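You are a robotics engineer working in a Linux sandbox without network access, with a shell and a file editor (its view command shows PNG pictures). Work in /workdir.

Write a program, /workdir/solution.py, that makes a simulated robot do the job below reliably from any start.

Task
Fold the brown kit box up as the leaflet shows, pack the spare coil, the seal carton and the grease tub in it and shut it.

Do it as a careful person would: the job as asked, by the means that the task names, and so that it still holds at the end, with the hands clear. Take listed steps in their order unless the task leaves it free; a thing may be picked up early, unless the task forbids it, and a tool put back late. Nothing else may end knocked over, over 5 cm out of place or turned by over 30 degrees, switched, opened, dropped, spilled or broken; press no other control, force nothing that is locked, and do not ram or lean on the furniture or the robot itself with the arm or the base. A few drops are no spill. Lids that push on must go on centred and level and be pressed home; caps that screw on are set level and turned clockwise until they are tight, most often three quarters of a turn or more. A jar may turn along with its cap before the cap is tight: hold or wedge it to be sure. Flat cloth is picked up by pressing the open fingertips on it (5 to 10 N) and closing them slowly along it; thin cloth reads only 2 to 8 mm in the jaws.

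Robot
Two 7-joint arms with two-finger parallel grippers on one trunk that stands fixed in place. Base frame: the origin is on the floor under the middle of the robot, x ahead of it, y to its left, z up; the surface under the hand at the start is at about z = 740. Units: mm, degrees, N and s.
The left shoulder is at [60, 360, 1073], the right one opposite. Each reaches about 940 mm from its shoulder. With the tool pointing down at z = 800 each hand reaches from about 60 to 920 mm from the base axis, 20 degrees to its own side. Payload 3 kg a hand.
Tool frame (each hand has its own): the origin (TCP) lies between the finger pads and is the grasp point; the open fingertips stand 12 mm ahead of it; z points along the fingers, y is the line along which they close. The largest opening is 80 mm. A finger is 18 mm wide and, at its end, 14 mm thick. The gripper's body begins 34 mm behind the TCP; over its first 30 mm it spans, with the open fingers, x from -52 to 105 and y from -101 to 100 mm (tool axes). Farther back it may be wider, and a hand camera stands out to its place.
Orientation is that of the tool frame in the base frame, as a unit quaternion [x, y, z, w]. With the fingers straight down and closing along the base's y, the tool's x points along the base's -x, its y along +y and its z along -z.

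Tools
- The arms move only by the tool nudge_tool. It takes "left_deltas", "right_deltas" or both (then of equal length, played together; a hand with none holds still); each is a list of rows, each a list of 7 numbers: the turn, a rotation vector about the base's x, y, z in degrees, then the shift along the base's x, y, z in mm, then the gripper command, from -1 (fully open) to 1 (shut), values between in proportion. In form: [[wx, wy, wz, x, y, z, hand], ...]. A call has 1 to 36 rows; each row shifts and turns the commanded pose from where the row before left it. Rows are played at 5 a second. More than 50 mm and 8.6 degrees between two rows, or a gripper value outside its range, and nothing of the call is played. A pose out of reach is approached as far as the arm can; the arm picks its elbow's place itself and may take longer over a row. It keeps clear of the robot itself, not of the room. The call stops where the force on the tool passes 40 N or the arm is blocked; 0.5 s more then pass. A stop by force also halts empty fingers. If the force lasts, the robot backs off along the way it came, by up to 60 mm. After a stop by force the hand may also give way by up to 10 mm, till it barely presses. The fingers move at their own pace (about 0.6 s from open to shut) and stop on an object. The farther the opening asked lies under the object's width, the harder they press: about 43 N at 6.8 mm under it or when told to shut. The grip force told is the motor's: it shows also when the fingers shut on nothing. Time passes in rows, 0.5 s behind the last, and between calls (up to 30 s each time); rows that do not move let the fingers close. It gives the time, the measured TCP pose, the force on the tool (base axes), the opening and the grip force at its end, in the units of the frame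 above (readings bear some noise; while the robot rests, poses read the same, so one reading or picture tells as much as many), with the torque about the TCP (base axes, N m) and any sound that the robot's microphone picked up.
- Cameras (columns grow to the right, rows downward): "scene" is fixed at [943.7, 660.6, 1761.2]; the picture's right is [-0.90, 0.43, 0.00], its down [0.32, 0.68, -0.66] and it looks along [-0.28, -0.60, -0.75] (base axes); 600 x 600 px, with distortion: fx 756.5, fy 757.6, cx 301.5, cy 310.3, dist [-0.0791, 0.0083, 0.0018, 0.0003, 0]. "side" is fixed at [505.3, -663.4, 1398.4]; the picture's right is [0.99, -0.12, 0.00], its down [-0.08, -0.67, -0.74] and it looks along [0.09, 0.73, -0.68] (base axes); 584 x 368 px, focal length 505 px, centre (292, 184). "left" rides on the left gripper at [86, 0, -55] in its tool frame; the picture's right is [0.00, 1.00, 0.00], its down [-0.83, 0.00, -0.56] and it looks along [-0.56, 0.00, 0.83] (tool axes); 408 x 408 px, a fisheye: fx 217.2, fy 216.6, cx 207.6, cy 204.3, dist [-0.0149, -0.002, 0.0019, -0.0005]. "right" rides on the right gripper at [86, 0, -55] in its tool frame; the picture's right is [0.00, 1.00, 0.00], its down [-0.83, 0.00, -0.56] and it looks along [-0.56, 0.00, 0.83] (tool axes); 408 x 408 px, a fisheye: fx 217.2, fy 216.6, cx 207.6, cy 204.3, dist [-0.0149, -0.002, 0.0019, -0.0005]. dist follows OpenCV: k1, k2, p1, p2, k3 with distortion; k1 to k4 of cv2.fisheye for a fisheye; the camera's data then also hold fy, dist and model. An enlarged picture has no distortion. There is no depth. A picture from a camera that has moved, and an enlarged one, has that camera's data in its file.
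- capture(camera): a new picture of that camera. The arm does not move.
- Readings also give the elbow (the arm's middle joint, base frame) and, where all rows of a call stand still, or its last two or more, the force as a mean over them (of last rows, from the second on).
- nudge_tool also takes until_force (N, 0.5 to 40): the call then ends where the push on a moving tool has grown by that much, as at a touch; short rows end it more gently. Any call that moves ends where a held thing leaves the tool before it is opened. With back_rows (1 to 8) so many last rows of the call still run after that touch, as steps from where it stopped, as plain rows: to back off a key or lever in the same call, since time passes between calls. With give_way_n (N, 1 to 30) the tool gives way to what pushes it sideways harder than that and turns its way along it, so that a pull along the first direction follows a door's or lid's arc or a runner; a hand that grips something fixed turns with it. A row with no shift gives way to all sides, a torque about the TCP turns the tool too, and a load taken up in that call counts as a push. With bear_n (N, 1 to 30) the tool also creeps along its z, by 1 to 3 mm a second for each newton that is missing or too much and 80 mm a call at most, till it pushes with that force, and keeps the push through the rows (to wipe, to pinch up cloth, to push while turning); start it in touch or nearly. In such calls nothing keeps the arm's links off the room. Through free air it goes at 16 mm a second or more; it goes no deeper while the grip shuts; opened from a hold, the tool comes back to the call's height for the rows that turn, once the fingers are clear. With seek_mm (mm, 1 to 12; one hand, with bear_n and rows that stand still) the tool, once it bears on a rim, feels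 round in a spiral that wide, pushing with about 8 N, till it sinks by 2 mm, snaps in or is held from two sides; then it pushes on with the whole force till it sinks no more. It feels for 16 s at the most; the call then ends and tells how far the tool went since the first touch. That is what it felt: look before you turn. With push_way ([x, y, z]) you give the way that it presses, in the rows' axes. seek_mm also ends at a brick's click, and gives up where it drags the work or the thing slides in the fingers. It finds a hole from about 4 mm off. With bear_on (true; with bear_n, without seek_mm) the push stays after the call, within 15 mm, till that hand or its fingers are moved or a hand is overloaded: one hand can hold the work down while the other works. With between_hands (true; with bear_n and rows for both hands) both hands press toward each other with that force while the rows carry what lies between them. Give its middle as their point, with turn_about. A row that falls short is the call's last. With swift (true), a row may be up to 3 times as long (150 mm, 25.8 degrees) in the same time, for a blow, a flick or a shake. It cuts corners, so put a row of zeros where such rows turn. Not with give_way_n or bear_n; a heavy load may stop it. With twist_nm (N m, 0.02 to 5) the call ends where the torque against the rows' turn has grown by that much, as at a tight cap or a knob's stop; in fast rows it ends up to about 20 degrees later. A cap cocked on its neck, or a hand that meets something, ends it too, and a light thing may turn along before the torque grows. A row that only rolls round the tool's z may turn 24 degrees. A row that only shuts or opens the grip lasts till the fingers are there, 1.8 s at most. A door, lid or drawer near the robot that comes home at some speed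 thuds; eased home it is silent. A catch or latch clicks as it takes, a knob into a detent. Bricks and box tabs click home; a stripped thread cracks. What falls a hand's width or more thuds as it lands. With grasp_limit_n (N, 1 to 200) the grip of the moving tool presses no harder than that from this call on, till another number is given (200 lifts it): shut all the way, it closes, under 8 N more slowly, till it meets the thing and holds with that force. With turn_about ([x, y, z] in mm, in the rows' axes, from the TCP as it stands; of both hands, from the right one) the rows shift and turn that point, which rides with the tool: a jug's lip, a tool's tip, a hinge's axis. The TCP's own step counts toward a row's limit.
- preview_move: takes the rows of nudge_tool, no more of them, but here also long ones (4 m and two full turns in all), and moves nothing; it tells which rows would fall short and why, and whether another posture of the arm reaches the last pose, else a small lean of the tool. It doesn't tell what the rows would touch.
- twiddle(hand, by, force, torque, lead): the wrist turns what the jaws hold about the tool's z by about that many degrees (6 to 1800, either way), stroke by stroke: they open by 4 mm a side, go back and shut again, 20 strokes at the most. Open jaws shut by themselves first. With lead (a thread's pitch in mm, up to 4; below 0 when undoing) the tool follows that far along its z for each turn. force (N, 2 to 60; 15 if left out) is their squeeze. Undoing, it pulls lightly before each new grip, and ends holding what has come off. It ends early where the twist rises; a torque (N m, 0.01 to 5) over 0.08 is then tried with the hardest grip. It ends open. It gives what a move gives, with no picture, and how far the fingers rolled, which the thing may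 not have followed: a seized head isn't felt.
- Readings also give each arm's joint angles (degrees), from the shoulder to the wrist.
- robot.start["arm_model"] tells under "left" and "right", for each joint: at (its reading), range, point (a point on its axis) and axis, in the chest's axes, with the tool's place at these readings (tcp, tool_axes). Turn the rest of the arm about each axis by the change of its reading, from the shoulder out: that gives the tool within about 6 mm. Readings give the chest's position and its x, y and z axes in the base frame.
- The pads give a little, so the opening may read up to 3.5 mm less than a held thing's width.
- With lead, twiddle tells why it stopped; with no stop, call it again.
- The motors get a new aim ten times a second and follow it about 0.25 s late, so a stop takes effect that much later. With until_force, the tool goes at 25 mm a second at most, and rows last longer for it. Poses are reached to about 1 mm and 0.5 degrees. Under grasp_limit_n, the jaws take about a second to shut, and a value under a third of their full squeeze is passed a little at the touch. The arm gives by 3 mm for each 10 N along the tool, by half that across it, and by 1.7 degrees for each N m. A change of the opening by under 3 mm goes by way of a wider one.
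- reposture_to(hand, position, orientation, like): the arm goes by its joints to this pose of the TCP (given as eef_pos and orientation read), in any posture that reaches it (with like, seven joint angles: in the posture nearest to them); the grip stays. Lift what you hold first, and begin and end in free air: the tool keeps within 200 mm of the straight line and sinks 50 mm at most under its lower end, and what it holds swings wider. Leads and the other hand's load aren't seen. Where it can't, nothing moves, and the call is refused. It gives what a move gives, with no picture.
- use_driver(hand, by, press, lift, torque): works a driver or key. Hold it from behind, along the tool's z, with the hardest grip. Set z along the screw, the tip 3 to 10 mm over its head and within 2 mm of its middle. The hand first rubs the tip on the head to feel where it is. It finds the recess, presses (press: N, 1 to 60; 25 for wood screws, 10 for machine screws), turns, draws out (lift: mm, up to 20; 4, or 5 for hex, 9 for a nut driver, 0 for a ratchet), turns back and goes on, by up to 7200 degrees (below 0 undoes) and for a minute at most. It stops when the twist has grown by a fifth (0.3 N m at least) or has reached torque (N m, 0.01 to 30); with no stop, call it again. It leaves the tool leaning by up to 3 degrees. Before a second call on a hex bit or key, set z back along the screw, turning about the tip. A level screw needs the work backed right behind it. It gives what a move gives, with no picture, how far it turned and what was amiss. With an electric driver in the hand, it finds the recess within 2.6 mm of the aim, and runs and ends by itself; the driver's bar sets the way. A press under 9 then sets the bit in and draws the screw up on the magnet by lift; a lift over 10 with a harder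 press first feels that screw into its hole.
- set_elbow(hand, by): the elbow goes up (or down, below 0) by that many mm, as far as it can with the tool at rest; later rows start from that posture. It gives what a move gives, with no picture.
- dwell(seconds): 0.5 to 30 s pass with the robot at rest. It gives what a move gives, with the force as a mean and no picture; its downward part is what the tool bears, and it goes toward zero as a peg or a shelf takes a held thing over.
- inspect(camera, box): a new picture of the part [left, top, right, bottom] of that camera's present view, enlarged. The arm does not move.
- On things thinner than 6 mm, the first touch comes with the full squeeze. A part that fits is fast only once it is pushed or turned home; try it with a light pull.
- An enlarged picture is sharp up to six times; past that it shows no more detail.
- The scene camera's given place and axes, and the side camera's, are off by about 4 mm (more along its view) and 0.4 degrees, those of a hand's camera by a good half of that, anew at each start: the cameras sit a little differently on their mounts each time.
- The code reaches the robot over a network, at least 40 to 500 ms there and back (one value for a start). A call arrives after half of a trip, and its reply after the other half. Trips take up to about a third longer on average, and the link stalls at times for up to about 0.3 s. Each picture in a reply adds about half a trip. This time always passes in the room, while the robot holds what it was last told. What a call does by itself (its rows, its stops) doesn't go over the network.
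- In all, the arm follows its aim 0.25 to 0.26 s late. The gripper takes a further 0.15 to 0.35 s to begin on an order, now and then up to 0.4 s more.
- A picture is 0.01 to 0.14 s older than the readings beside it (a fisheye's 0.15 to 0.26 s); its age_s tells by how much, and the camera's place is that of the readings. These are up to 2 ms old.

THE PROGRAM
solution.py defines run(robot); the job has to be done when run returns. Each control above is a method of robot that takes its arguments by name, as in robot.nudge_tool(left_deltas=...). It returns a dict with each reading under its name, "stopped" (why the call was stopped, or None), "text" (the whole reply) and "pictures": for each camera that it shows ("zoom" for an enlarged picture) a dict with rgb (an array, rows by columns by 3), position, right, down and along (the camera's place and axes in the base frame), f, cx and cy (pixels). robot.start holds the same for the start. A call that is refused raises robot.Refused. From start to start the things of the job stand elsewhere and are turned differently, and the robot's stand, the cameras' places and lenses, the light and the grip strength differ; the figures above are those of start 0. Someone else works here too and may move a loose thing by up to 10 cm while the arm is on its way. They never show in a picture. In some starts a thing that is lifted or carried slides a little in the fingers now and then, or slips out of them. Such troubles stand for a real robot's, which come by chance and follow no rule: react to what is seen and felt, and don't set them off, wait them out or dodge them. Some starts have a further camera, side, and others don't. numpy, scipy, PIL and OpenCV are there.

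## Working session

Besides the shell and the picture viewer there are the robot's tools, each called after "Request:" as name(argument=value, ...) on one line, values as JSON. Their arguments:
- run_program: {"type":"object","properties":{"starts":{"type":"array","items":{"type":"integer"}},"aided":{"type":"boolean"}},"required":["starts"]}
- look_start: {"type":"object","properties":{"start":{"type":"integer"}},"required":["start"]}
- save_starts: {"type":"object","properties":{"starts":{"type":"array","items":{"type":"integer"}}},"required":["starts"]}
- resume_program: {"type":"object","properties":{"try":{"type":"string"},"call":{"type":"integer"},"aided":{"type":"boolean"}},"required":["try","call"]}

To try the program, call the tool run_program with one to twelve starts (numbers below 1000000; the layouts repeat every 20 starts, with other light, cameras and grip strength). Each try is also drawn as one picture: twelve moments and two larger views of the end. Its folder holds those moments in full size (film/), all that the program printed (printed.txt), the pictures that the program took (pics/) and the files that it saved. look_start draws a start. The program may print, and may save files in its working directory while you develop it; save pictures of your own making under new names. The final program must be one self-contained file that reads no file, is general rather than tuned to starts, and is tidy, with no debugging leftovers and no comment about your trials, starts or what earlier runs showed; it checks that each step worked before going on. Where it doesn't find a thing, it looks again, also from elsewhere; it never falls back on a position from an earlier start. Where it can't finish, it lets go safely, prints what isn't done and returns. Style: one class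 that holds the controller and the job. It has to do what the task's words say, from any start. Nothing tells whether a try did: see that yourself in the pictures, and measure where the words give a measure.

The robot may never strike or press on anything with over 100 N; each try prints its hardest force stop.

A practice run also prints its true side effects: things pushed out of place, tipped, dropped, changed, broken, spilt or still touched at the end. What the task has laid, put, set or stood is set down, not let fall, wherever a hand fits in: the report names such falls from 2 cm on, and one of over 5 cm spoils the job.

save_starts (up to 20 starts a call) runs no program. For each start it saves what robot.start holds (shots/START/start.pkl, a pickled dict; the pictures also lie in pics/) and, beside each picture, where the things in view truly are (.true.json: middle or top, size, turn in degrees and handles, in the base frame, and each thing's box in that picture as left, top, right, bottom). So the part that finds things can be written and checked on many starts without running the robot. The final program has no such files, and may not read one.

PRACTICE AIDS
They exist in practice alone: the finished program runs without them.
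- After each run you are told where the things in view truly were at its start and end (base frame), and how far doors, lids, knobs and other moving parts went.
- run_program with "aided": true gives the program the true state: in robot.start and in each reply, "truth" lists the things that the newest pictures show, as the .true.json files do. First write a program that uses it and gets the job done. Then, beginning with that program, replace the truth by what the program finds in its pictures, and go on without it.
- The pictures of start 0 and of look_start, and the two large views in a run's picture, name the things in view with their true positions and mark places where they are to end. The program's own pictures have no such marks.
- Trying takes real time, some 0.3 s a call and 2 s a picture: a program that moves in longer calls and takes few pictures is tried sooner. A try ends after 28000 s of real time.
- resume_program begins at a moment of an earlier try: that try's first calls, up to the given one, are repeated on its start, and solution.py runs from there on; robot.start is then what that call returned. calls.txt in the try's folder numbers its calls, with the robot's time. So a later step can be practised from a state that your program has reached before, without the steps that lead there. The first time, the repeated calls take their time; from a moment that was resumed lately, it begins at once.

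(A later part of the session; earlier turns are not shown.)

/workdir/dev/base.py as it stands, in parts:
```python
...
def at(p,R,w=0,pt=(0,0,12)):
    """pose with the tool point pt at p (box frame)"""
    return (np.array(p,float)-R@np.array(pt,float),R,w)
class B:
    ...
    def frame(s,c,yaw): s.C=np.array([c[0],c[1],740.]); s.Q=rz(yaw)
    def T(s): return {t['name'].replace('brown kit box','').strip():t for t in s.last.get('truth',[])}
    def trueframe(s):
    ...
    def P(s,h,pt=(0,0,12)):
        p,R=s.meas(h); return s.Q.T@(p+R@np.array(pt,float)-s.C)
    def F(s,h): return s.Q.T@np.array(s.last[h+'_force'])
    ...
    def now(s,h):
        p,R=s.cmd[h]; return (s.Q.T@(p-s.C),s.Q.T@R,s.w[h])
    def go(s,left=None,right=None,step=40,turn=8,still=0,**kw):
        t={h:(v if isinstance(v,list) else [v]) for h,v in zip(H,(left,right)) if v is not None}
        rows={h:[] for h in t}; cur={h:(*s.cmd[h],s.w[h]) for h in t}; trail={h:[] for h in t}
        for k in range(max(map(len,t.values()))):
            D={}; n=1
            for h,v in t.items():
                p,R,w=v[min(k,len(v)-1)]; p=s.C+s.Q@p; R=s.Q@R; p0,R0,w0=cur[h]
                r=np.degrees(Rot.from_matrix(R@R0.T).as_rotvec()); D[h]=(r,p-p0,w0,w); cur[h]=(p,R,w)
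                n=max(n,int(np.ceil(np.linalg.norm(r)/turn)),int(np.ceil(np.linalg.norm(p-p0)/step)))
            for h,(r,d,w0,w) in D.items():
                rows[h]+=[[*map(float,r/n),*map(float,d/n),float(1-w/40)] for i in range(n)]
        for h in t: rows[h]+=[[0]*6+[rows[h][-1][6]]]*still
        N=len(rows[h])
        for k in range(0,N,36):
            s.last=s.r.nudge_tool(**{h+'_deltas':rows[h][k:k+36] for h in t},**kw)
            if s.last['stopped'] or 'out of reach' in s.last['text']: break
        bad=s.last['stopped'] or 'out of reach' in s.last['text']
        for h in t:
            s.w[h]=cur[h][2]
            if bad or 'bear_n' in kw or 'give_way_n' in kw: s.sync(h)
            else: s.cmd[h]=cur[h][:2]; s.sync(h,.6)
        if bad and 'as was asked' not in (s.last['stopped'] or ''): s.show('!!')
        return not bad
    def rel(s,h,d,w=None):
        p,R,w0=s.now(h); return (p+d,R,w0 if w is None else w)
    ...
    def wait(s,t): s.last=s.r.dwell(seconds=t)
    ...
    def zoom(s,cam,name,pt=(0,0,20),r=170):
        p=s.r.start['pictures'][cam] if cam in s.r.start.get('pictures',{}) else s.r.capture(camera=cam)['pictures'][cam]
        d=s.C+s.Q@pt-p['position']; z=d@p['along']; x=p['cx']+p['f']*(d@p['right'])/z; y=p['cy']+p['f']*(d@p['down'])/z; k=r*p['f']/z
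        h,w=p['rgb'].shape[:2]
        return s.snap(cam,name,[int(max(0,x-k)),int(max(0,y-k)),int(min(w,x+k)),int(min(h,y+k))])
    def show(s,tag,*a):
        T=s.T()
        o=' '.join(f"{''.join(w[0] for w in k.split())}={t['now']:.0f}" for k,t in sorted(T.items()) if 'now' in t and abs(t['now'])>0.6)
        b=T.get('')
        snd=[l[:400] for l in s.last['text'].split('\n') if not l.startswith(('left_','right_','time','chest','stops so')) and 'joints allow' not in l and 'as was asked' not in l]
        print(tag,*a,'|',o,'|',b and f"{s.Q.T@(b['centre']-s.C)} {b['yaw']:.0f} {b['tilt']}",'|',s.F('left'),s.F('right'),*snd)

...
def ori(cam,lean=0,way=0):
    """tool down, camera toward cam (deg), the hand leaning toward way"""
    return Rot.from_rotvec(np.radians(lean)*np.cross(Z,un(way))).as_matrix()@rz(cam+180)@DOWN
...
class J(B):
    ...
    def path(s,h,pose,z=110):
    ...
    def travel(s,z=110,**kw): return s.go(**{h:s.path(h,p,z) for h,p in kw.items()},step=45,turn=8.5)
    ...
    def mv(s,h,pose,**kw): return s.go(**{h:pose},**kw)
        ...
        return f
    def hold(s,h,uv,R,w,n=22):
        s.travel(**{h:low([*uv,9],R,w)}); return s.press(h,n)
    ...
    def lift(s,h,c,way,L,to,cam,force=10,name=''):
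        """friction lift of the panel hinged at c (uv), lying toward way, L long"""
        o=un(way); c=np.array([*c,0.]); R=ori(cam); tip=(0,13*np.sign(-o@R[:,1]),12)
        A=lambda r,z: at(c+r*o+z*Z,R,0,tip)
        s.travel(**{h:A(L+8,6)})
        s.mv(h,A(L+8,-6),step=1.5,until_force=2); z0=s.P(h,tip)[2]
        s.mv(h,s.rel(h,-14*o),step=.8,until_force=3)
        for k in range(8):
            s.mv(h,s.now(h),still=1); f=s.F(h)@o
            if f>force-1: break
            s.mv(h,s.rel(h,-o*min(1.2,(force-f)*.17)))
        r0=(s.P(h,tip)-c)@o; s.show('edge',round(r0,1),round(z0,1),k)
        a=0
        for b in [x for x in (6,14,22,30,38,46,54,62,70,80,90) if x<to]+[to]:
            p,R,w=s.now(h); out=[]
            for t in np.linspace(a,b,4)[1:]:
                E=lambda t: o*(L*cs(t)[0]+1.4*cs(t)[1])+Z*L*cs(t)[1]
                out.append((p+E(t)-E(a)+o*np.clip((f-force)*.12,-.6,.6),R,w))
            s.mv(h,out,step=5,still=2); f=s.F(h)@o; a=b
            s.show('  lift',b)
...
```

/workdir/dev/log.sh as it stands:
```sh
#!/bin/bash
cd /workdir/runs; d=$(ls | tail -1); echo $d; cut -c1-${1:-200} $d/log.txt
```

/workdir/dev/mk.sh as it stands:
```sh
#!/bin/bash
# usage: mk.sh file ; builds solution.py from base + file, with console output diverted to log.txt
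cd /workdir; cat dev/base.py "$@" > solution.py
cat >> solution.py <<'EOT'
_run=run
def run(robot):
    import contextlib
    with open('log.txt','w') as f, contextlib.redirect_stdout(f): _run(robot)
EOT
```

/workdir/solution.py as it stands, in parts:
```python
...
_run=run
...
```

```bash
cd /workdir; python3 - <<'EOT'
import json,glob
for s in range(20):
    t=json.load(open(f'/workdir/shots/{s}/pics/000_scene.true.json'))
    t=t if isinstance(t,list) else t.get('things',t)
    print(s,[x['foot_top_z'] for x in t if x['name']=='brown kit box'],[x['size'] for x in t if x['name']=='brown kit box'],end='; ')
s=open('/workdir/dev/base.py').read()
a=s.index("        s.travel(**{h:A(L+8,6)})"); b=s.index("        r0=(s.P(h,tip)-c)@o")
s=s[:a]+"""        s.travel(**{h:A(L+5,4)})
        s.mv(h,A(L+5,0),step=2); s.creep(h,-Z,1.5,4,.3,1); z0=s.P(h,tip)[2]
        k=s.creep(h,-o,force,12,.16,2)
"""+s[b:]
s=s.replace("    def hold(s,h,uv","""    def creep(s,h,d,force,far,k,big):
        gone=0; n=0
        s.mv(h,s.now(h),still=1)
        while gone<far:
            f=-s.F(h)@d
            if f>force*.88: break
            x=min(big,max(.3,(force-f)*k)); gone+=x; n+=1
            s.mv(h,s.rel(h,d*x),still=2)
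        return n
    def hold(s,h,uv""")
open('/workdir/dev/base.py','w').write(s)
EOT
dev/mk.sh dev/e.py
```

```text
0 [[740.0, 743.0]] [[163.0, 138.0, 3.0]]; 1 [[740.0, 743.0]] [[163.0, 138.0, 3.0]]; 2 [[740.0, 743.0]] [[163.0, 138.0, 3.0]]; 3 [[740.0, 743.0]] [[163.0, 138.0, 3.0]]; 4 [[740.0, 743.0]] [[163.0, 138.0, 3.0]]; 5 [[740.0, 743.0]] [[163.0, 138.0, 3.0]]; 6 [[740.0, 743.0]] [[163.0, 138.0, 3.0]]; 7 [[740.0, 743.0]] [[163.0, 138.0, 3.0]]; 8 [[740.0, 743.0]] [[163.0, 138.0, 3.0]]; 9 [[740.0, 743.0]] [[163.0, 138.0, 3.0]]; 10 [[740.0, 743.0]] [[163.0, 138.0, 3.0]]; 11 [[740.0, 743.0]] [[163.0, 138.0, 3.0]]; 12 [[740.0, 743.0]] [[163.0, 138.0, 3.0]]; 13 [[740.0, 743.0]] [[163.0, 138.0, 3.0]]; 14 [[740.0, 743.0]] [[163.0, 138.0, 3.0]]; 15 [[740.0, 743.0]] [[163.0, 138.0, 3.0]]; 16 [[740.0, 743.0]] [[163.0, 138.0, 3.0]]; 17 [[740.0, 743.0]] [[163.0, 138.0, 3.0]]; 18 [[740.0, 743.0]] [[163.0, 138.0, 3.0]]; 19 [[740.0, 743.0]] [[163.0, 138.0, 3.0]]; 
```

Request:
run_program(starts=[0], aided=true)

```text
start 0: the program crashed; ended at 66 s after 40 calls; force stops 0; side effects: kit box is still touched; kit box right side is still touched; picture: runs/022_start0/film.png
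truly, at the start (base frame, mm): brown kit box middle [551.0, -33.0, 741.0], turned -101.0 degrees; spare coil middle [527.0, 181.0, 754.0], turned 120.0 degrees; brown kit box inside top [553.0, -34.0, 743.0], turned -101.0 degrees; seal carton middle [693.0, 196.0, 753.0], turned 73.0 degrees; grease tub middle [635.0, -268.0, 754.0], turned 151.0 degrees; brown kit box right side middle [530.0, -134.0, 741.0], turned to 0.0 degrees (shut 90.0, open 0.0); brown kit box right back ear middle [619.0, -152.0, 741.0], turned to 0.0 degrees (shut 90.0, open 0.0); brown kit box right front ear middle [440.0, -116.0, 741.0], turned to -0.0 degrees (shut 90.0, open 0.0); brown kit box right lid wing middle [708.0, -160.0, 741.0], turned to 0.0 degrees (shut 90.0, open 0.0); locating ring middle [538.0, 402.0, 745.0], turned 90.0 degrees; sprue bush middle [628.0, 407.0, 761.0], turned -90.0 degrees; brown kit box left front ear middle [481.0, 86.0, 741.0], turned to -0.0 degrees (shut 90.0, open 0.0); brown kit box back wall middle [640.0, -51.0, 741.0], turned to -0.0 degrees (shut 90.0, open 0.0); brown kit box left side middle [572.0, 68.0, 741.0], turned to 0.0 degrees (shut 90.0, open 0.0); spacer block middle [443.0, 457.0, 757.0], turned -90.0 degrees; lifting eye middle [688.0, 407.0, 773.0], turned -90.0 degrees
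truly, at the end (base frame, mm): brown kit box middle [479.0, -20.0, 741.0], turned -95.0 degrees; spare coil middle [527.0, 181.0, 754.0], turned 120.0 degrees; brown kit box inside top [481.0, -21.0, 743.0], turned -95.0 degrees; seal carton middle [693.0, 196.0, 753.0], turned 73.0 degrees; grease tub middle [635.0, -268.0, 754.0], turned 151.0 degrees; brown kit box right side middle [470.0, -123.0, 742.0], turned to 0.2 degrees (shut 90.0, open 0.0); brown kit box left side middle [489.0, 82.0, 742.0], turned to 0.1 degrees (shut 90.0, open 0.0); brown kit box right back ear middle [560.0, -131.0, 742.0], turned to 0.2 degrees (shut 90.0, open 0.0); brown kit box right front ear middle [378.0, -115.0, 742.0], turned to -0.0 degrees (shut 90.0, open 0.0); brown kit box back wall middle [570.0, -29.0, 741.0], turned to 0.1 degrees (shut 90.0, open 0.0); brown kit box front wall middle [389.0, -12.0, 742.0], turned to 0.2 degrees (shut 90.0, open 0.0); brown kit box left back ear middle [578.0, 74.0, 742.0], turned to 0.2 degrees (shut 90.0, open 0.0); brown kit box left front ear middle [396.0, 91.0, 742.0], turned to 0.0 degrees (shut 90.0, open 0.0); brown kit box wall top middle [364.0, -10.0, 742.0], turned to 0.0 degrees (shut 90.0, open 0.0); brown kit box inner wall middle [340.0, -8.0, 742.0], turned to 0.0 degrees (shut 90.0, open 0.0); brown kit box lid middle [655.0, -36.0, 742.0], turned to -0.0 degrees (shut 90.0, open 0.0)
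truly, parts that move: brown kit box right side turns from 90 (shut) to 0 (open) degrees: 0 at the start, 0 to 0.2 on the way, 0.2 at the end; brown kit box right back ear turns from 90 (shut) to 0 (open) degrees: 0 at the start, 0 to 0.2 on the way, 0.2 at the end; brown kit box right front ear turns from 90 (shut) to 0 (open) degrees: -0 at the start, -0 to -0 on the way, -0 at the end; brown kit box right lid wing turns from 90 (shut) to 0 (open) degrees: 0 at the start, 0 to 0 on the way, 0 at the end; brown kit box left front ear turns from 90 (shut) to 0 (open) degrees: -0 at the start, -0 to -0 on the way, 0 at the end; brown kit box back wall turns from 90 (shut) to 0 (open) degrees: -0 at the start, -0 to 0.1 on the way, 0.1 at the end; brown kit box left side turns from 90 (shut) to 0 (open) degrees: 0 at the start, 0 to 0.1 on the way, 0.1 at the end; brown kit box left back ear turns from 90 (shut) to 0 (open) degrees: 0 at the start, 0 to 0.2 on the way, 0.2 at the end
Traceback (most recent call last):
  File "solution.py", line 188, in run
    with open('log.txt','w') as f, contextlib.redirect_stdout(f): _run(robot)
                                                                  ~~~~^^^^^^^
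  File "solution.py", line 180, in run
    side(b,'right'); b.fix()
    ~~~~^^^^^^^^^^^
  File "solution.py", line 160, in side
    b.lift(h,(0,81.5*g),90*g,43.5,50,180 if 0 else 0)
    ~~~~~~^^^^^^^^^^^^^^^^^^^^^^^^^^^^^^^^^^^^^^^^^^^
  File "solution.py", line 150, in lift
    out.append((p+E(t)-E(a)+o*np.clip((f-force)*.12,-.6,.6),R,w))
                                       ^
UnboundLocalError: cannot access local variable 'f' where it is not associated with a value
```

```bash
cd /workdir; dev/log.sh 220
```

```text
022_start0
[551. -33. 740.] [[ 1.   0.2  0. ]
 [-0.2  1.  -0. ]
 [-0.   0.   1. ]]
hold |  | [ 3.1 -0.4  1. ] -102 0 | [-0.   0.2  0.1] [-3.2 -1.7  9. ]
dragged |  | [11.  0.  1.] -95 0 | [ 0.8  0.8 -0.2] [ 3.3 -1.8 15. ]
fix |  | [0. 0. 2.] -95 0 | [-0.6  0.6 -0.1] [1.3 0.3 0.2]
[478. -20. 740.]
hold |  | [ 1.1 -0.9  1. ] -95 0 | [-4.   1.6 21.1] [-0.7 -0.5  0.5]
edge 42.9 0.2 13 |  | [1.  0.1 1. ] -95 0 | [-3.3  3.  20.3] [  0.7 -10.3   2.1]
```

```bash
cd /workdir; sed -i 's/^        a=0$/        a=0; f=s.F(h)@o/' dev/base.py; cat >> dev/mk.sh <<'EOT'
python3 -m py_compile solution.py
EOT
python3 - <<'EOT'
s=open('/workdir/dev/mk.sh').read()
s=s.replace("""    with open('log.txt','w') as f, contextlib.redirect_stdout(f): _run(robot)""","""    import traceback
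    with open('log.txt','w') as f, contextlib.redirect_stdout(f):
        try: _run(robot)
        except Exception: print(traceback.format_exc())""")
open('/workdir/dev/mk.sh','w').write(s)
EOT
dev/mk.sh dev/e.py
```

```text
(no output)
```

Request:
run_program(starts=[0], aided=true)

```text
start 0: the program ran to its end; ended at 176 s after 93 calls; force stops 3, the hardest at 40 N; side effects: none; picture: runs/023_start0/film.png
truly, at the start (base frame, mm): brown kit box middle [551.0, -33.0, 741.0], turned -101.0 degrees; spare coil middle [527.0, 181.0, 754.0], turned 120.0 degrees; brown kit box inside top [553.0, -34.0, 743.0], turned -101.0 degrees; seal carton middle [693.0, 196.0, 753.0], turned 73.0 degrees; grease tub middle [635.0, -268.0, 754.0], turned 151.0 degrees; brown kit box right side middle [530.0, -134.0, 741.0], turned to 0.0 degrees (shut 90.0, open 0.0); brown kit box right back ear middle [619.0, -152.0, 741.0], turned to 0.0 degrees (shut 90.0, open 0.0); brown kit box right front ear middle [440.0, -116.0, 741.0], turned to -0.0 degrees (shut 90.0, open 0.0); brown kit box right lid wing middle [708.0, -160.0, 741.0], turned to 0.0 degrees (shut 90.0, open 0.0); locating ring middle [538.0, 402.0, 745.0], turned 90.0 degrees; sprue bush middle [628.0, 407.0, 761.0], turned -90.0 degrees; brown kit box left front ear middle [481.0, 86.0, 741.0], turned to -0.0 degrees (shut 90.0, open 0.0); brown kit box back wall middle [640.0, -51.0, 741.0], turned to -0.0 degrees (shut 90.0, open 0.0); brown kit box left side middle [572.0, 68.0, 741.0], turned to 0.0 degrees (shut 90.0, open 0.0); spacer block middle [443.0, 457.0, 757.0], turned -90.0 degrees; lifting eye middle [688.0, 407.0, 773.0], turned -90.0 degrees
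truly, at the end (base frame, mm): brown kit box middle [482.0, -28.0, 741.0], turned -93.0 degrees; spare coil middle [527.0, 181.0, 754.0], turned 120.0 degrees; brown kit box inside top [484.0, -28.0, 743.0], turned -93.0 degrees; seal carton middle [693.0, 196.0, 753.0], turned 73.0 degrees; grease tub middle [635.0, -268.0, 754.0], turned 151.0 degrees; locating ring middle [538.0, 402.0, 745.0], turned 90.0 degrees; spacer block middle [443.0, 457.0, 757.0], turned -90.0 degrees; brown kit box right side middle [477.0, -112.0, 763.0], turned to 84.5 degrees (shut 90.0, open 0.0); core insert middle [538.0, 465.0, 751.0], turned -90.0 degrees; sprue bush middle [628.0, 407.0, 761.0], turned -90.0 degrees; brown kit box right front ear middle [385.0, -111.0, 762.0], turned to -8.7 degrees (shut 90.0, open 0.0); brown kit box right back ear middle [567.0, -121.0, 762.0], turned to -8.7 degrees (shut 90.0, open 0.0); spacer block middle [443.0, 527.0, 757.0], turned -90.0 degrees; brown kit box left front ear middle [395.0, 80.0, 742.0], turned to 0.0 degrees (shut 90.0, open 0.0); brown kit box left side middle [488.0, 75.0, 742.0], turned to 0.0 degrees (shut 90.0, open 0.0); guide pillar middle [628.0, 467.0, 761.0], turned -90.0 degrees
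truly, parts that move: brown kit box right side turns from 90 (shut) to 0 (open) degrees: 0 at the start, 0 to 143.9 on the way, 84.5 at the end; brown kit box right back ear turns from 90 (shut) to 0 (open) degrees: 0 at the start, -22 to 0.2 on the way, -8.7 at the end; brown kit box right front ear turns from 90 (shut) to 0 (open) degrees: -0 at the start, -22 to -0 on the way, -8.7 at the end; brown kit box right lid wing turns from 90 (shut) to 0 (open) degrees: 0 at the start, 0 to 0 on the way, 0 at the end; brown kit box left front ear turns from 90 (shut) to 0 (open) degrees: -0 at the start, -0 to -0 on the way, 0 at the end; brown kit box back wall turns from 90 (shut) to 0 (open) degrees: -0 at the start, -0 to 0.1 on the way, 0 at the end; brown kit box left side turns from 90 (shut) to 0 (open) degrees: 0 at the start, 0 to 0.4 on the way, 0 at the end; brown kit box left back ear turns from 90 (shut) to 0 (open) degrees: 0 at the start, 0 to 0.2 on the way, 0.2 at the end
```

```bash
cd /workdir; dev/log.sh 220
```

```text
023_start0
[551. -33. 740.] [[ 1.   0.2  0. ]
 [-0.2  1.  -0. ]
 [-0.   0.   1. ]]
hold |  | [ 3.1 -0.4  1. ] -102 0 | [-0.   0.2  0.1] [-3.2 -1.7  9.1]
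dragged |  | [11.  0.  1.] -95 0 | [ 0.8  0.7 -0.2] [ 4.9 -1.2 14.6]
fix |  | [0. 0. 2.] -95 0 | [-0.7  0.5  0. ] [1.2 0.3 0.2]
[478. -20. 740.]
hold |  | [ 1.2 -1.9  1. ] -95 0 | [-4.2  1.5 20.8] [-0.9  0.1 -0.2]
edge 44.0 0.4 10 |  | [ 1.1 -0.9  1. ] -95 0 | [-3.1  2.4 20.1] [ 0.3 -9.3  0.7]
  lift 6 | rs=5 | [ 1.1 -0.9  1. ] -95 0 | [-3.5  2.6 19.3] [ 1.  -8.1 -0.9]
  lift 14 | rs=12 | [ 1.1 -0.9  1. ] -95 0 | [-2.2  3.2 20.2] [ 1.  -9.1 -2.6]
  lift 22 | rs=20 | [ 1.1 -0.9  1. ] -95 0 | [-2.3  3.8 20.6] [ 1.2 -7.7 -2. ]
  lift 30 | rs=28 | [ 1.1 -0.9  1. ] -95 0 | [-3.3  4.  20.8] [  2.1 -10.    0.7]
  lift 38 | rs=36 | [ 1.1 -0.9  1. ] -95 0 | [-2.7  4.6 20.7] [ 1.3 -9.7  1.7]
  lift 46 | rs=46 | [ 1.1 -0.9  1. ] -95 0 | [-2.4  4.  19.8] [ 1.1 -8.8  2.9]
  lift 50 | rs=50 | [ 1.1 -0.9  1. ] -95 0 | [-3.   5.1 19.3] [-1.7 -8.1  4.7]
rest | rs=23 | [ 2.1 -0.8  1. ] -95 0 | [-2.2  4.4 20.4] [-0.7  0.3 -0.3]
90 | rs=89 | [ 2.1 -0.8  1. ] -95 0 | [-3.2  3.4 20.4] [-0.1 -3.4  1.6]
120 | rs=119 | [ 2.1 -0.8  1. ] -95 0 | [-1.7  4.5 19.2] [ 0.3 -3.1  1.3]
140 | rbe=-5 rfe=-5 rs=137 | [ 2.1 -0.8  1. ] -95 0 | [-2.5  3.1 19.2] [-0.9 -4.8  4.9]
150 | rbe=-17 rfe=-18 rs=143 | [ 2.1 -0.8  1. ] -95 0 | [-1.   3.9 19. ] [-3.8 -7.3  6.8]
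rel | rbe=-9 rfe=-9 rs=85 | [ 2.1 -0.8  1. ] -94 0 | [-1.6  4.3 19.7] [-0.6 -0.5 -0.5]
up | rbe=-9 rfe=-9 rs=85 | [ 2.1 -0.8  1. ] -94 0 | [1.4 0.1 0.4] [-0.1 -0.3 -0.5]
hold | rbe=-9 rfe=-9 rs=85 | [-0.1  1.   1. ] -94 0 | [-0.6 -0.4 -0.1] [-4.4 -6.  20.3]
!! | rbe=-9 rfe=-9 rs=85 | [ 1.1 -0.9  1. ] -94 0 | [1.  0.6 1.1] [ 0.7 -0.1  0. ] stopped in row 4 (left hand): the force on the tool passed its limit at 40 N (the readings are from after the stop); the commanded pose i
!! | rbe=-9 rfe=-9 rs=85 | [ 1.1 -0.9  1. ] -94 0 | [-1.4 -0.2  1.4] [-0.7  0.3  2.3] stopped in row 1 (left hand): the force on the tool passed its limit at 40 N (the readings are from after the stop); the commanded pos
!! | rbe=-9 rfe=-9 rs=85 | [ 1.1 -0.9  1. ] -94 0 | [-0.1 -0.1  0.2] [-1.  -0.1 -0.1] stopped in row 3 (left hand): the force on the tool passed its limit at 40 N (the readings are from after the stop); the commanded pos
edge 38.4 0.3 8 | rbe=-9 rfe=-9 rs=84 | [ 1.4 -5.9  2. ] -93 0 | [ 0.6  0.2 -0.7] [ 0.3 -0.8 -0.3]
  lift 6 | rbe=-9 rfe=-9 rs=84 | [ 1.6 -7.9  1. ] -93 0 | [-0.   0.3 -1. ] [0.8 0.7 0.6]
  lift 14 | rbe=-9 rfe=-9 rs=84 | [ 1.6 -7.9  1. ] -93 0 | [ 0.1 -0.4 -0.4] [-0.   0.4  0. ]
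  lift 22 | rbe=-9 rfe=-9 rs=84 | [ 1.6 -7.9  1. ] -93 0 | [-0.6 -0.2  0.3] [ 0.1 -0.5  0.2]
  lift 30 | rbe=-9 rfe=-9 rs=84 | [ 2.6 -7.8  1. ] -93 0 | [0.2 0.  0.3] [-0.8  0.1  0. ]
  lift 38 | rbe=-9 rfe=-9 rs=84 | [ 2.6 -7.8  1. ] -93 0 | [-0.5  0.4  0.4] [ 0.  -0.6 -0.2]
  lift 46 | rbe=-9 rfe=-9 rs=84 | [ 2.6 -7.8  1. ] -93 0 | [ 0.5  0.3 -0.2] [-0.3  0.2 -0.2]
  lift 50 | rbe=-9 rfe=-9 rs=84 | [ 2.6 -7.8  1. ] -93 0 | [-0.3 -0.4 -0.1] [-0.5 -0.4 -0.1]
rest | rbe=-9 rfe=-9 rs=84 | [ 2.6 -7.8  1. ] -93 0 | [-0.4  0.7  0.3] [-0.1  0.1  0.1]
90 | rbe=-9 rfe=-9 rs=84 | [ 2.6 -7.8  1. ] -93 0 | [-0.2  0.4 -0.1] [-0.5 -0.3 -0.9]
120 | rbe=-9 rfe=-9 rs=84 | [ 2.6 -7.8  1. ] -93 0 | [ 0.2  0.2 -1. ] [ 0.3  0.5 -0.7]
140 | rbe=-9 rfe=-9 rs=84 | [ 2.6 -7.8  1. ] -93 0 | [ 0.6 -0.2 -0.2] [0.4 0.3 1.1]
150 | rbe=-9 rfe=-9 rs=84 | [ 2.5 -6.8  1. ] -93 0 | [-0.1  0.4 -0.9] [0.3 0.3 0.7]
rel | rbe=-9 rfe=-9 rs=84 | [ 2.5 -6.8  1. ] -93 0 | [0.4 0.  0.4] [ 0.3 -0.7  0.3]
up | rbe=-9 rfe=-9 rs=84 | [ 2.5 -6.8  1. ] -93 0 | [ 0.5 -0.2 -0.2] [ 0.1  0.  -0.9]
```

```bash
cd /workdir; sed -n '50,66p' runs/023_start0/calls.txt | cut -c1-260; grep -o 'stopped in row.*' runs/023_start0/log.txt | cut -c1-600; ls runs/023_start0/film
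```

```text
50 89.9 s nudge_tool
51 95.7 s dwell
52 98.5 s nudge_tool
53 100.2 s nudge_tool
54 100.5 s capture
55 103.5 s nudge_tool
56 105.9 s nudge_tool
57 107.6 s nudge_tool
58 108.8 s nudge_tool
59 110.2 s nudge_tool
60 111.4 s nudge_tool
61 112.4 s nudge_tool
62 113.7 s nudge_tool
63 117.7 s nudge_tool
64 119.5 s nudge_tool
65 120.4 s nudge_tool
66 121.6 s nudge_tool
stopped in row 4 (left hand): the force on the tool passed its limit at 40 N (the readings are from after the stop); the commanded pose is now the measured one
stopped in row 1 (left hand): the force on the tool passed its limit at 40 N (the readings are from after the stop); the commanded pose is now the measured one
stopped in row 3 (left hand): the force on the tool passed its limit at 40 N (the readings are from after the stop); the commanded pose is now the measured one
00_0s.png
01_13s.png
02_30s.png
03_42s.png
04_60s.png
05_72s.png
06_96s.png
07_106s.png
08_127s.png
09_142s.png
10_171s.png
11_176s.png
```

View /workdir/runs/023_start0/film.png

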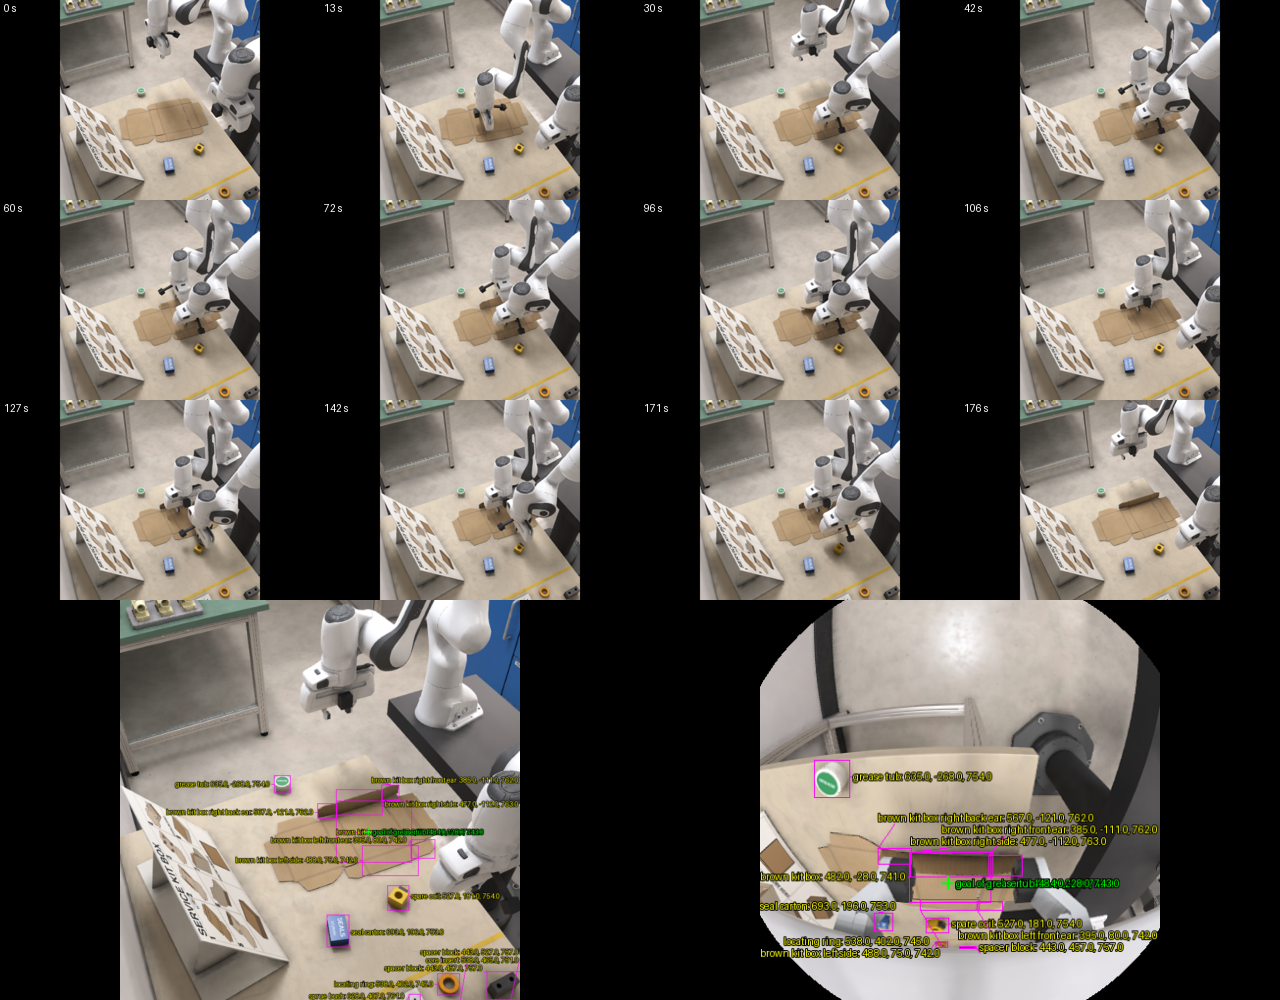

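```bash
cd /workdir; python3 - <<'EOT'
s=open('/workdir/dev/base.py').read()
s=s.replace("s.show('!!')","s.show('!!',{h:(s.P(h).tolist().__repr__()[:0],s.P(h),np.array(s.last[h+'_joint angles'])) for h in t},N)")
s=s.replace("(s.P(h).tolist().__repr__()[:0],s.P(h)","(s.P(h)")
open('/workdir/dev/base.py','w').write(s)
EOT
cp dev/e.py dev/e1.py; cat > dev/e.py <<'EOT'
def run(robot):
    b=J(robot); b.frame([480,-21],-4); b.w={'left':0,'right':50}
    b.show('s',b.P('left'),b.P('right'),b.last['left_joint angles'],b.last['right_joint angles'],b.last['left_gripper_width'])
    R=ori(0); p=b.path('left',at((0,130,4),R,0,(0,-13,12)))
    for q in p:
        print(q[0]); 
        if not b.mv('left',q): break
    b.show('s',b.P('left'),b.last['left_joint angles'])
    b.zoom('scene','z',(0,50,100),220); b.zoom('side','z2',(0,50,100),220)
EOT
dev/mk.sh dev/e.py
```

```text
(no output)
```

Request:
resume_program(try="023_start0", call=62, aided=true)

```text
start 0: the program ran to its end; ended at 129 s after 18 calls; force stops 0; side effects: kit box is still touched; picture: runs/024_start0/film.png
truly, at the start (base frame, mm): brown kit box middle [551.0, -33.0, 741.0], turned -101.0 degrees; spare coil middle [527.0, 181.0, 754.0], turned 120.0 degrees; brown kit box inside top [553.0, -34.0, 743.0], turned -101.0 degrees; seal carton middle [693.0, 196.0, 753.0], turned 73.0 degrees; grease tub middle [635.0, -268.0, 754.0], turned 151.0 degrees; brown kit box right side middle [530.0, -134.0, 741.0], turned to 0.0 degrees (shut 90.0, open 0.0); brown kit box right back ear middle [619.0, -152.0, 741.0], turned to 0.0 degrees (shut 90.0, open 0.0); brown kit box right front ear middle [440.0, -116.0, 741.0], turned to -0.0 degrees (shut 90.0, open 0.0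); brown kit box right lid wing middle [708.0, -160.0, 741.0], turned to 0.0 degrees (shut 90.0, open 0.0); locating ring middle [538.0, 402.0, 745.0], turned 90.0 degrees; sprue bush middle [628.0, 407.0, 761.0], turned -90.0 degrees; brown kit box left front ear middle [481.0, 86.0, 741.0], turned to -0.0 degrees (shut 90.0, open 0.0); brown kit box back wall middle [640.0, -51.0, 741.0], turned to -0.0 degrees (shut 90.0, open 0.0); brown kit box left side middle [572.0, 68.0, 741.0], turned to 0.0 degrees (shut 90.0, open 0.0); spacer block middle [443.0, 457.0, 757.0], turned -90.0 degrees; lifting eye middle [688.0, 407.0, 773.0], turned -90.0 degrees
truly, at the end (base frame, mm): brown kit box middle [482.0, -19.0, 741.0], turned -95.0 degrees; spare coil middle [527.0, 181.0, 754.0], turned 120.0 degrees; brown kit box inside top [484.0, -19.0, 743.0], turned -95.0 degrees; seal carton middle [693.0, 196.0, 753.0], turned 73.0 degrees; grease tub middle [635.0, -268.0, 754.0], turned 151.0 degrees; brown kit box left side middle [491.0, 84.0, 742.0], turned to 0.2 degrees (shut 90.0, open 0.0); brown kit box right side middle [475.0, -102.0, 763.0], turned to 84.5 degrees (shut 90.0, open 0.0); brown kit box left front ear middle [398.0, 91.0, 742.0], turned to 0.0 degrees (shut 90.0, open 0.0); brown kit box left back ear middle [580.0, 77.0, 742.0], turned to 0.3 degrees (shut 90.0, open 0.0); brown kit box right back ear middle [565.0, -113.0, 762.0], turned to -8.5 degrees (shut 90.0, open 0.0); brown kit box right front ear middle [383.0, -99.0, 762.0], turned to -8.5 degrees (shut 90.0, open 0.0); brown kit box back wall middle [573.0, -26.0, 741.0], turned to 0.1 degrees (shut 90.0, open 0.0); brown kit box front wall middle [392.0, -11.0, 742.0], turned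 to 0.1 degrees (shut 90.0, open 0.0); brown kit box wall top middle [367.0, -9.0, 742.0], turned to -0.0 degrees (shut 90.0, open 0.0); brown kit box inner wall middle [342.0, -7.0, 742.0], turned to -0.0 degrees (shut 90.0, open 0.0); brown kit box lid middle [658.0, -33.0, 742.0], turned to -0.0 degrees (shut 90.0, open 0.0)
truly, parts that move: brown kit box right side turns from 90 (shut) to 0 (open) degrees: 0 at the start, 0 to 143.8 on the way, 84.5 at the end; brown kit box right back ear turns from 90 (shut) to 0 (open) degrees: 0 at the start, -21.7 to 0.2 on the way, -8.5 at the end; brown kit box right front ear turns from 90 (shut) to 0 (open) degrees: -0 at the start, -21.8 to -0 on the way, -8.5 at the end; brown kit box right lid wing turns from 90 (shut) to 0 (open) degrees: 0 at the start, 0 to 0 on the way, 0 at the end; brown kit box left front ear turns from 90 (shut) to 0 (open) degrees: -0 at the start, -0 to -0 on the way, 0 at the end; brown kit box back wall turns from 90 (shut) to 0 (open) degrees: -0 at the start, -0 to 0.1 on the way, 0.1 at the end; brown kit box left side turns from 90 (shut) to 0 (open) degrees: 0 at the start, 0 to 0.2 on the way, 0.2 at the end; brown kit box left back ear turns from 90 (shut) to 0 (open) degrees: 0 at the start, 0 to 0.3 on the way, 0.3 at the end
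```

```bash
cd /workdir; dev/log.sh 300
```

```text
024_start0
s [-54.7 317.9 165.8] [  1.1 -43.3   4.4] [10.1, -10.7, -1.5, 157.2, -0.4, 33.1, -80.9] [15.1, 31.5, 16.8, 136.0, -1.7, 8.1, -55.4] 50.2 | rbe=-8 rfe=-8 rs=84 | [0.9 2.1 1. ] -95 0 | [ 0.3 -0.3 -0.5] [-4.2 -3.1 21.4]
[-50.6 302.5 172.6]
[-46.4 287.  167.4]
[-42.2 271.6 162.2]
[-37.9 256.1 156.9]
[-33.7 240.7 151.7]
[-29.5 225.2 146.5]
[-25.3 209.7 141.3]
[-21.1 194.3 136.1]
[-16.9 178.8 130.9]
[-12.6 163.4 125.6]
[ -8.4 147.9 120.4]
[ -4.2 132.5 115.2]
[  0. 117. 110.]
[ -0. 117.  16.]
s [ -1.3 116.7   4.5] [23.9, 29.6, 6.2, 134.1, -10.8, 16.6, -144.2] | rbe=-8 rfe=-8 rs=84 | [1.9 2.1 1. ] -95 0 | [-0.8 -0.4  0.3] [-4.8 -2.3 22.9]
```

```bash
cd /workdir; cat > dev/e.py <<'EOT'
def run(robot):
    b=J(robot); b.frame([480,-21],-4); b.w={'left':0,'right':50}
    print(b.last['text'][:900])
    b.show('s',b.P('left'),b.P('right'),b.last['left_joint angles'],b.last['left_gripper_width'])
    for k in range(3):
        b.wait(.5)
        b.show('s',b.P('left'),b.P('right'),b.last['left_joint angles'],b.last['left_gripper_width'])
EOT
dev/mk.sh dev/e.py
```

```text
(no output)
```

Request:
resume_program(try="023_start0", call=63, aided=true)

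```text
start 0: the program ran to its end; ended at 120 s after 3 calls; force stops 0; side effects: kit box is still touched; picture: runs/025_start0/film.png
truly, at the start (base frame, mm): brown kit box middle [551.0, -33.0, 741.0], turned -101.0 degrees; spare coil middle [527.0, 181.0, 754.0], turned 120.0 degrees; brown kit box inside top [553.0, -34.0, 743.0], turned -101.0 degrees; seal carton middle [693.0, 196.0, 753.0], turned 73.0 degrees; grease tub middle [635.0, -268.0, 754.0], turned 151.0 degrees; brown kit box right side middle [530.0, -134.0, 741.0], turned to 0.0 degrees (shut 90.0, open 0.0); brown kit box right back ear middle [619.0, -152.0, 741.0], turned to 0.0 degrees (shut 90.0, open 0.0); brown kit box right front ear middle [440.0, -116.0, 741.0], turned to -0.0 degrees (shut 90.0, open 0.0); brown kit box right lid wing middle [708.0, -160.0, 741.0], turned to 0.0 degrees (shut 90.0, open 0.0); locating ring middle [538.0, 402.0, 745.0], turned 90.0 degrees; sprue bush middle [628.0, 407.0, 761.0], turned -90.0 degrees; brown kit box left front ear middle [481.0, 86.0, 741.0], turned to -0.0 degrees (shut 90.0, open 0.0); brown kit box back wall middle [640.0, -51.0, 741.0], turned to -0.0 degrees (shut 90.0, open 0.0); brown kit box left side middle [572.0, 68.0, 741.0], turned to 0.0 degrees (shut 90.0, open 0.0); spacer block middle [443.0, 457.0, 757.0], turned -90.0 degrees; lifting eye middle [688.0, 407.0, 773.0], turned -90.0 degrees
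truly, at the end (base frame, mm): brown kit box middle [482.0, -19.0, 741.0], turned -95.0 degrees; spare coil middle [527.0, 181.0, 754.0], turned 120.0 degrees; brown kit box inside top [484.0, -19.0, 743.0], turned -95.0 degrees; seal carton middle [693.0, 196.0, 753.0], turned 73.0 degrees; grease tub middle [635.0, -268.0, 754.0], turned 151.0 degrees; brown kit box right side middle [475.0, -102.0, 763.0], turned to 84.5 degrees (shut 90.0, open 0.0); brown kit box left side middle [490.0, 84.0, 742.0], turned to 0.2 degrees (shut 90.0, open 0.0); brown kit box left front ear middle [398.0, 91.0, 742.0], turned to 0.0 degrees (shut 90.0, open 0.0); brown kit box right back ear middle [564.0, -113.0, 762.0], turned to -8.5 degrees (shut 90.0, open 0.0); brown kit box right front ear middle [383.0, -99.0, 762.0], turned to -8.5 degrees (shut 90.0, open 0.0); brown kit box back wall middle [572.0, -26.0, 741.0], turned to 0.1 degrees (shut 90.0, open 0.0); brown kit box front wall middle [391.0, -12.0, 742.0], turned to 0.1 degrees (shut 90.0, open 0.0); brown kit box left back ear middle [580.0, 76.0, 742.0], turned to 0.3 degrees (shut 90.0, open 0.0); brown kit box wall top middle [367.0, -10.0, 742.0], turned to -0.0 degrees (shut 90.0, open 0.0); brown kit box inner wall middle [342.0, -8.0, 742.0], turned to -0.0 degrees (shut 90.0, open 0.0); brown kit box lid middle [658.0, -33.0, 742.0], turned to -0.0 degrees (shut 90.0, open 0.0)
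truly, parts that move: brown kit box right side turns from 90 (shut) to 0 (open) degrees: 0 at the start, 0 to 84.5 on the way, 84.5 at the end; brown kit box right back ear turns from 90 (shut) to 0 (open) degrees: 0 at the start, -8.5 to 0 on the way, -8.5 at the end; brown kit box right front ear turns from 90 (shut) to 0 (open) degrees: -0 at the start, -8.5 to -0 on the way, -8.5 at the end; brown kit box right lid wing turns from 90 (shut) to 0 (open) degrees: 0 at the start, 0 to 0 on the way, 0 at the end; brown kit box left front ear turns from 90 (shut) to 0 (open) degrees: -0 at the start, -0 to -0 on the way, 0 at the end; brown kit box back wall turns from 90 (shut) to 0 (open) degrees: -0 at the start, -0 to 0.1 on the way, 0.1 at the end; brown kit box left side turns from 90 (shut) to 0 (open) degrees: 0 at the start, 0 to 0.2 on the way, 0.2 at the end; brown kit box front wall turns from 90 (shut) to 0 (open) degrees: 0.1 at the start, 0.1 to 0.1 on the way, 0.1 at the end
```

```bash
cd /workdir; dev/log.sh 300
```

```text
025_start0
time_s: 115.6
left_eef_pos: [486.3, 120.7, 759.5]
left_orientation: [0.999, -0.036, -0.001, 0.002]
left_force: [0.2, -0.4, -0.3]
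left_wrist_torque: [-0.04, 0.0, 0.0]
left_gripper_width: 0.0
left_grasp_force: 31.4
left_joint angles: [21.3, 27.9, 6.2, 136.8, -9.7, 15.7, -147.9]
left_elbow: [261.3, 273.5, 1313.7]
right_eef_pos: [478.1, -65.8, 756.2]
right_orientation: [-0.68, 0.728, 0.06, 0.064]
right_force: [-5.6, -4.2, 23.2]
right_wrist_torque: [-0.18, 0.09, -0.03]
right_gripper_width: 50.2
right_grasp_force: 0.1
right_joint angles: [15.1, 31.6, 16.7, 135.9, -1.7, 8.2, -55.4]
right_elbow: [277.6, -274.8, 1300.4]
left joints allow a turn about the tool's z of: [100.0, -320.0]
chest position: [-0.6, -0.0, 1073.1]
chest axes: [[1.0, 0.0, 0.0006], [0.0, 1.0, 0.0001], [-0.0006, -0.0001, 1.0]]
s [ -3.6 141.7   7.5] [  1.2 -42.7   4.4] [21.3, 27.9, 6.2, 136.8, -9.7, 15.7, -147.9] 0.0 | rbe=-8 rfe=-8 rs=84 | [1.9 2.1 1. ] -95 0 | [ 0.2 -0.4 -0.3] [-5.3 -4.6 23.2]
s [ -3.6 141.9   7.6] [  1.3 -42.7   4.4] [21.4, 27.8, 6.2, 136.9, -9.8, 15.6, -147.8] 0.0 | rbe=-8 rfe=-8 rs=84 | [1.9 2.1 1. ] -95 0 | [-0.1 -0.4  0. ] [-4.6 -3.5 21.8]
s [ -3.7 141.9   7.6] [  1.4 -42.6   4.4] [21.4, 27.8, 6.2, 136.9, -9.8, 15.6, -147.8] 0.0 | rbe=-8 rfe=-8 rs=84 | [1.9 2.1 1. ] -95 0 | [ 0.1  0.5 -0.4] [-3.8 -4.7 21.3]
s [ -3.6 141.9   7.6] [  1.4 -42.6   4.4] [21.4, 27.8, 6.2, 136.9, -9.8, 15.6, -147.8] 0.0 | rbe=-8 rfe=-8 rs=84 | [1.9 2.1 1. ] -95 0 | [-0.6  0.7 -0.2] [-4.3 -4.  21.4]
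```

```bash
cd /workdir; cat > dev/e.py <<'EOT'
def run(robot):
    b=J(robot); b.frame([480,-21],-4); b.w={'left':0,'right':50}
    for k in range(6):
        b.last=robot.nudge_tool(left_deltas=[[0,0,0,0,0,-1.5,1]])
        b.show('s',b.P('left'),b.P('right'),b.last['left_joint angles'],b.last['left_wrist_torque'])
    b.zoom('scene','z',(0,100,60),160); b.zoom('side','z2',(0,100,60),160)
EOT
dev/mk.sh dev/e.py
```

```text
(no output)
```

Request:
resume_program(try="023_start0", call=63, aided=true)

```text
start 0: the program ran to its end; ended at 124 s after 10 calls; force stops 0; side effects: kit box is still touched; picture: runs/026_start0/film.png
truly, at the start (base frame, mm): brown kit box middle [551.0, -33.0, 741.0], turned -101.0 degrees; spare coil middle [527.0, 181.0, 754.0], turned 120.0 degrees; brown kit box inside top [553.0, -34.0, 743.0], turned -101.0 degrees; seal carton middle [693.0, 196.0, 753.0], turned 73.0 degrees; grease tub middle [635.0, -268.0, 754.0], turned 151.0 degrees; brown kit box right side middle [530.0, -134.0, 741.0], turned to 0.0 degrees (shut 90.0, open 0.0); brown kit box right back ear middle [619.0, -152.0, 741.0], turned to 0.0 degrees (shut 90.0, open 0.0); brown kit box right front ear middle [440.0, -116.0, 741.0], turned to -0.0 degrees (shut 90.0, open 0.0); brown kit box right lid wing middle [708.0, -160.0, 741.0], turned to 0.0 degrees (shut 90.0, open 0.0); locating ring middle [538.0, 402.0, 745.0], turned 90.0 degrees; sprue bush middle [628.0, 407.0, 761.0], turned -90.0 degrees; brown kit box left front ear middle [481.0, 86.0, 741.0], turned to -0.0 degrees (shut 90.0, open 0.0); brown kit box back wall middle [640.0, -51.0, 741.0], turned to -0.0 degrees (shut 90.0, open 0.0); brown kit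 box left side middle [572.0, 68.0, 741.0], turned to 0.0 degrees (shut 90.0, open 0.0); spacer block middle [443.0, 457.0, 757.0], turned -90.0 degrees; lifting eye middle [688.0, 407.0, 773.0], turned -90.0 degrees
truly, at the end (base frame, mm): brown kit box middle [482.0, -19.0, 741.0], turned -95.0 degrees; spare coil middle [527.0, 181.0, 754.0], turned 120.0 degrees; brown kit box inside top [484.0, -19.0, 743.0], turned -95.0 degrees; seal carton middle [693.0, 196.0, 753.0], turned 73.0 degrees; grease tub middle [635.0, -268.0, 754.0], turned 151.0 degrees; brown kit box right side middle [475.0, -102.0, 763.0], turned to 84.5 degrees (shut 90.0, open 0.0); brown kit box left side middle [490.0, 84.0, 742.0], turned to 0.2 degrees (shut 90.0, open 0.0); brown kit box left front ear middle [398.0, 91.0, 742.0], turned to 0.0 degrees (shut 90.0, open 0.0); brown kit box right back ear middle [564.0, -113.0, 762.0], turned to -8.5 degrees (shut 90.0, open 0.0); brown kit box right front ear middle [383.0, -99.0, 762.0], turned to -8.5 degrees (shut 90.0, open 0.0); brown kit box left back ear middle [580.0, 76.0, 742.0], turned to 0.3 degrees (shut 90.0, open 0.0); brown kit box back wall middle [572.0, -26.0, 741.0], turned to 0.1 degrees (shut 90.0, open 0.0); brown kit box front wall middle [391.0, -12.0, 742.0], turned to 0.1 degrees (shut 90.0, open 0.0); brown kit box wall top middle [367.0, -9.0, 742.0], turned to -0.0 degrees (shut 90.0, open 0.0); brown kit box inner wall middle [342.0, -8.0, 742.0], turned to -0.0 degrees (shut 90.0, open 0.0); brown kit box lid middle [658.0, -33.0, 742.0], turned to -0.0 degrees (shut 90.0, open 0.0)
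truly, parts that move: brown kit box right side turns from 90 (shut) to 0 (open) degrees: 0 at the start, 0 to 84.5 on the way, 84.5 at the end; brown kit box right back ear turns from 90 (shut) to 0 (open) degrees: 0 at the start, -8.5 to 0 on the way, -8.5 at the end; brown kit box right front ear turns from 90 (shut) to 0 (open) degrees: -0 at the start, -8.5 to -0 on the way, -8.5 at the end; brown kit box right lid wing turns from 90 (shut) to 0 (open) degrees: 0 at the start, 0 to 0 on the way, 0 at the end; brown kit box left front ear turns from 90 (shut) to 0 (open) degrees: -0 at the start, -0 to -0 on the way, 0 at the end; brown kit box back wall turns from 90 (shut) to 0 (open) degrees: -0 at the start, -0 to 0.1 on the way, 0.1 at the end; brown kit box left side turns from 90 (shut) to 0 (open) degrees: 0 at the start, 0 to 0.2 on the way, 0.2 at the end; brown kit box front wall turns from 90 (shut) to 0 (open) degrees: 0.1 at the start, 0.1 to 0.1 on the way, 0.1 at the end
```

```bash
cd /workdir; dev/log.sh 400
```

```text
026_start0
s [ -2.2 142.4   4.8] [  1.3 -42.7   4.4] [21.3, 28.4, 6.1, 136.5, -9.9, 15.4, -147.8] [0.0, 0.0, -0.02] | rbe=-8 rfe=-8 rs=84 | [1.9 2.1 1. ] -95 0 | [ 0.6 -0.2 -0.2] [-3.5 -3.1 19.7]
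s [ -1.6 142.2   4. ] [  1.3 -42.7   4.4] [21.4, 28.6, 6.0, 136.3, -9.9, 15.4, -147.8] [-0.01, 0.01, -0.02] | rbe=-8 rfe=-8 rs=84 | [1.9 2.1 1. ] -95 0 | [ 0.6 -0.1 -0.3] [-5.1 -4.2 23.1]
s [ -0.2 142.5   1.4] [  1.4 -42.6   4.4] [21.3, 29.1, 5.9, 136.0, -10.0, 15.2, -147.8] [0.0, -0.02, -0.01] | rbe=-8 rfe=-8 rs=84 | [1.9 2.1 1. ] -95 0 | [-0.6  0.7 -0.2] [-4.9 -4.2 22.1]
s [ -0.8 143.    0.3] [  1.4 -42.6   4.4] [21.3, 29.2, 5.9, 136.1, -10.1, 15.0, -147.8] [-0.01, 0.0, -0.02] | rbe=-8 rfe=-8 rs=84 | [1.9 2.1 1. ] -95 0 | [-0.4 -1.1  2.4] [-4.  -4.5 21.6]
s [ -0.8 143.    0.3] [  1.5 -42.5   4.4] [21.4, 29.3, 5.8, 136.0, -10.2, 15.0, -147.6] [0.06, 0.04, 0.01] | rbe=-8 rfe=-8 rs=84 | [1.9 2.1 1. ] -95 0 | [-3.6 -1.2  9.5] [-4.  -2.5 20.9]
s [ -0.8 143.    0.3] [  1.5 -42.5   4.4] [21.4, 29.3, 5.8, 136.0, -10.2, 15.0, -147.6] [0.08, 0.04, 0.04] | rbe=-8 rfe=-8 rs=84 | [1.9 2.1 1. ] -95 0 | [-3.9 -0.6 12.8] [-3.1 -2.5 20.6]
```

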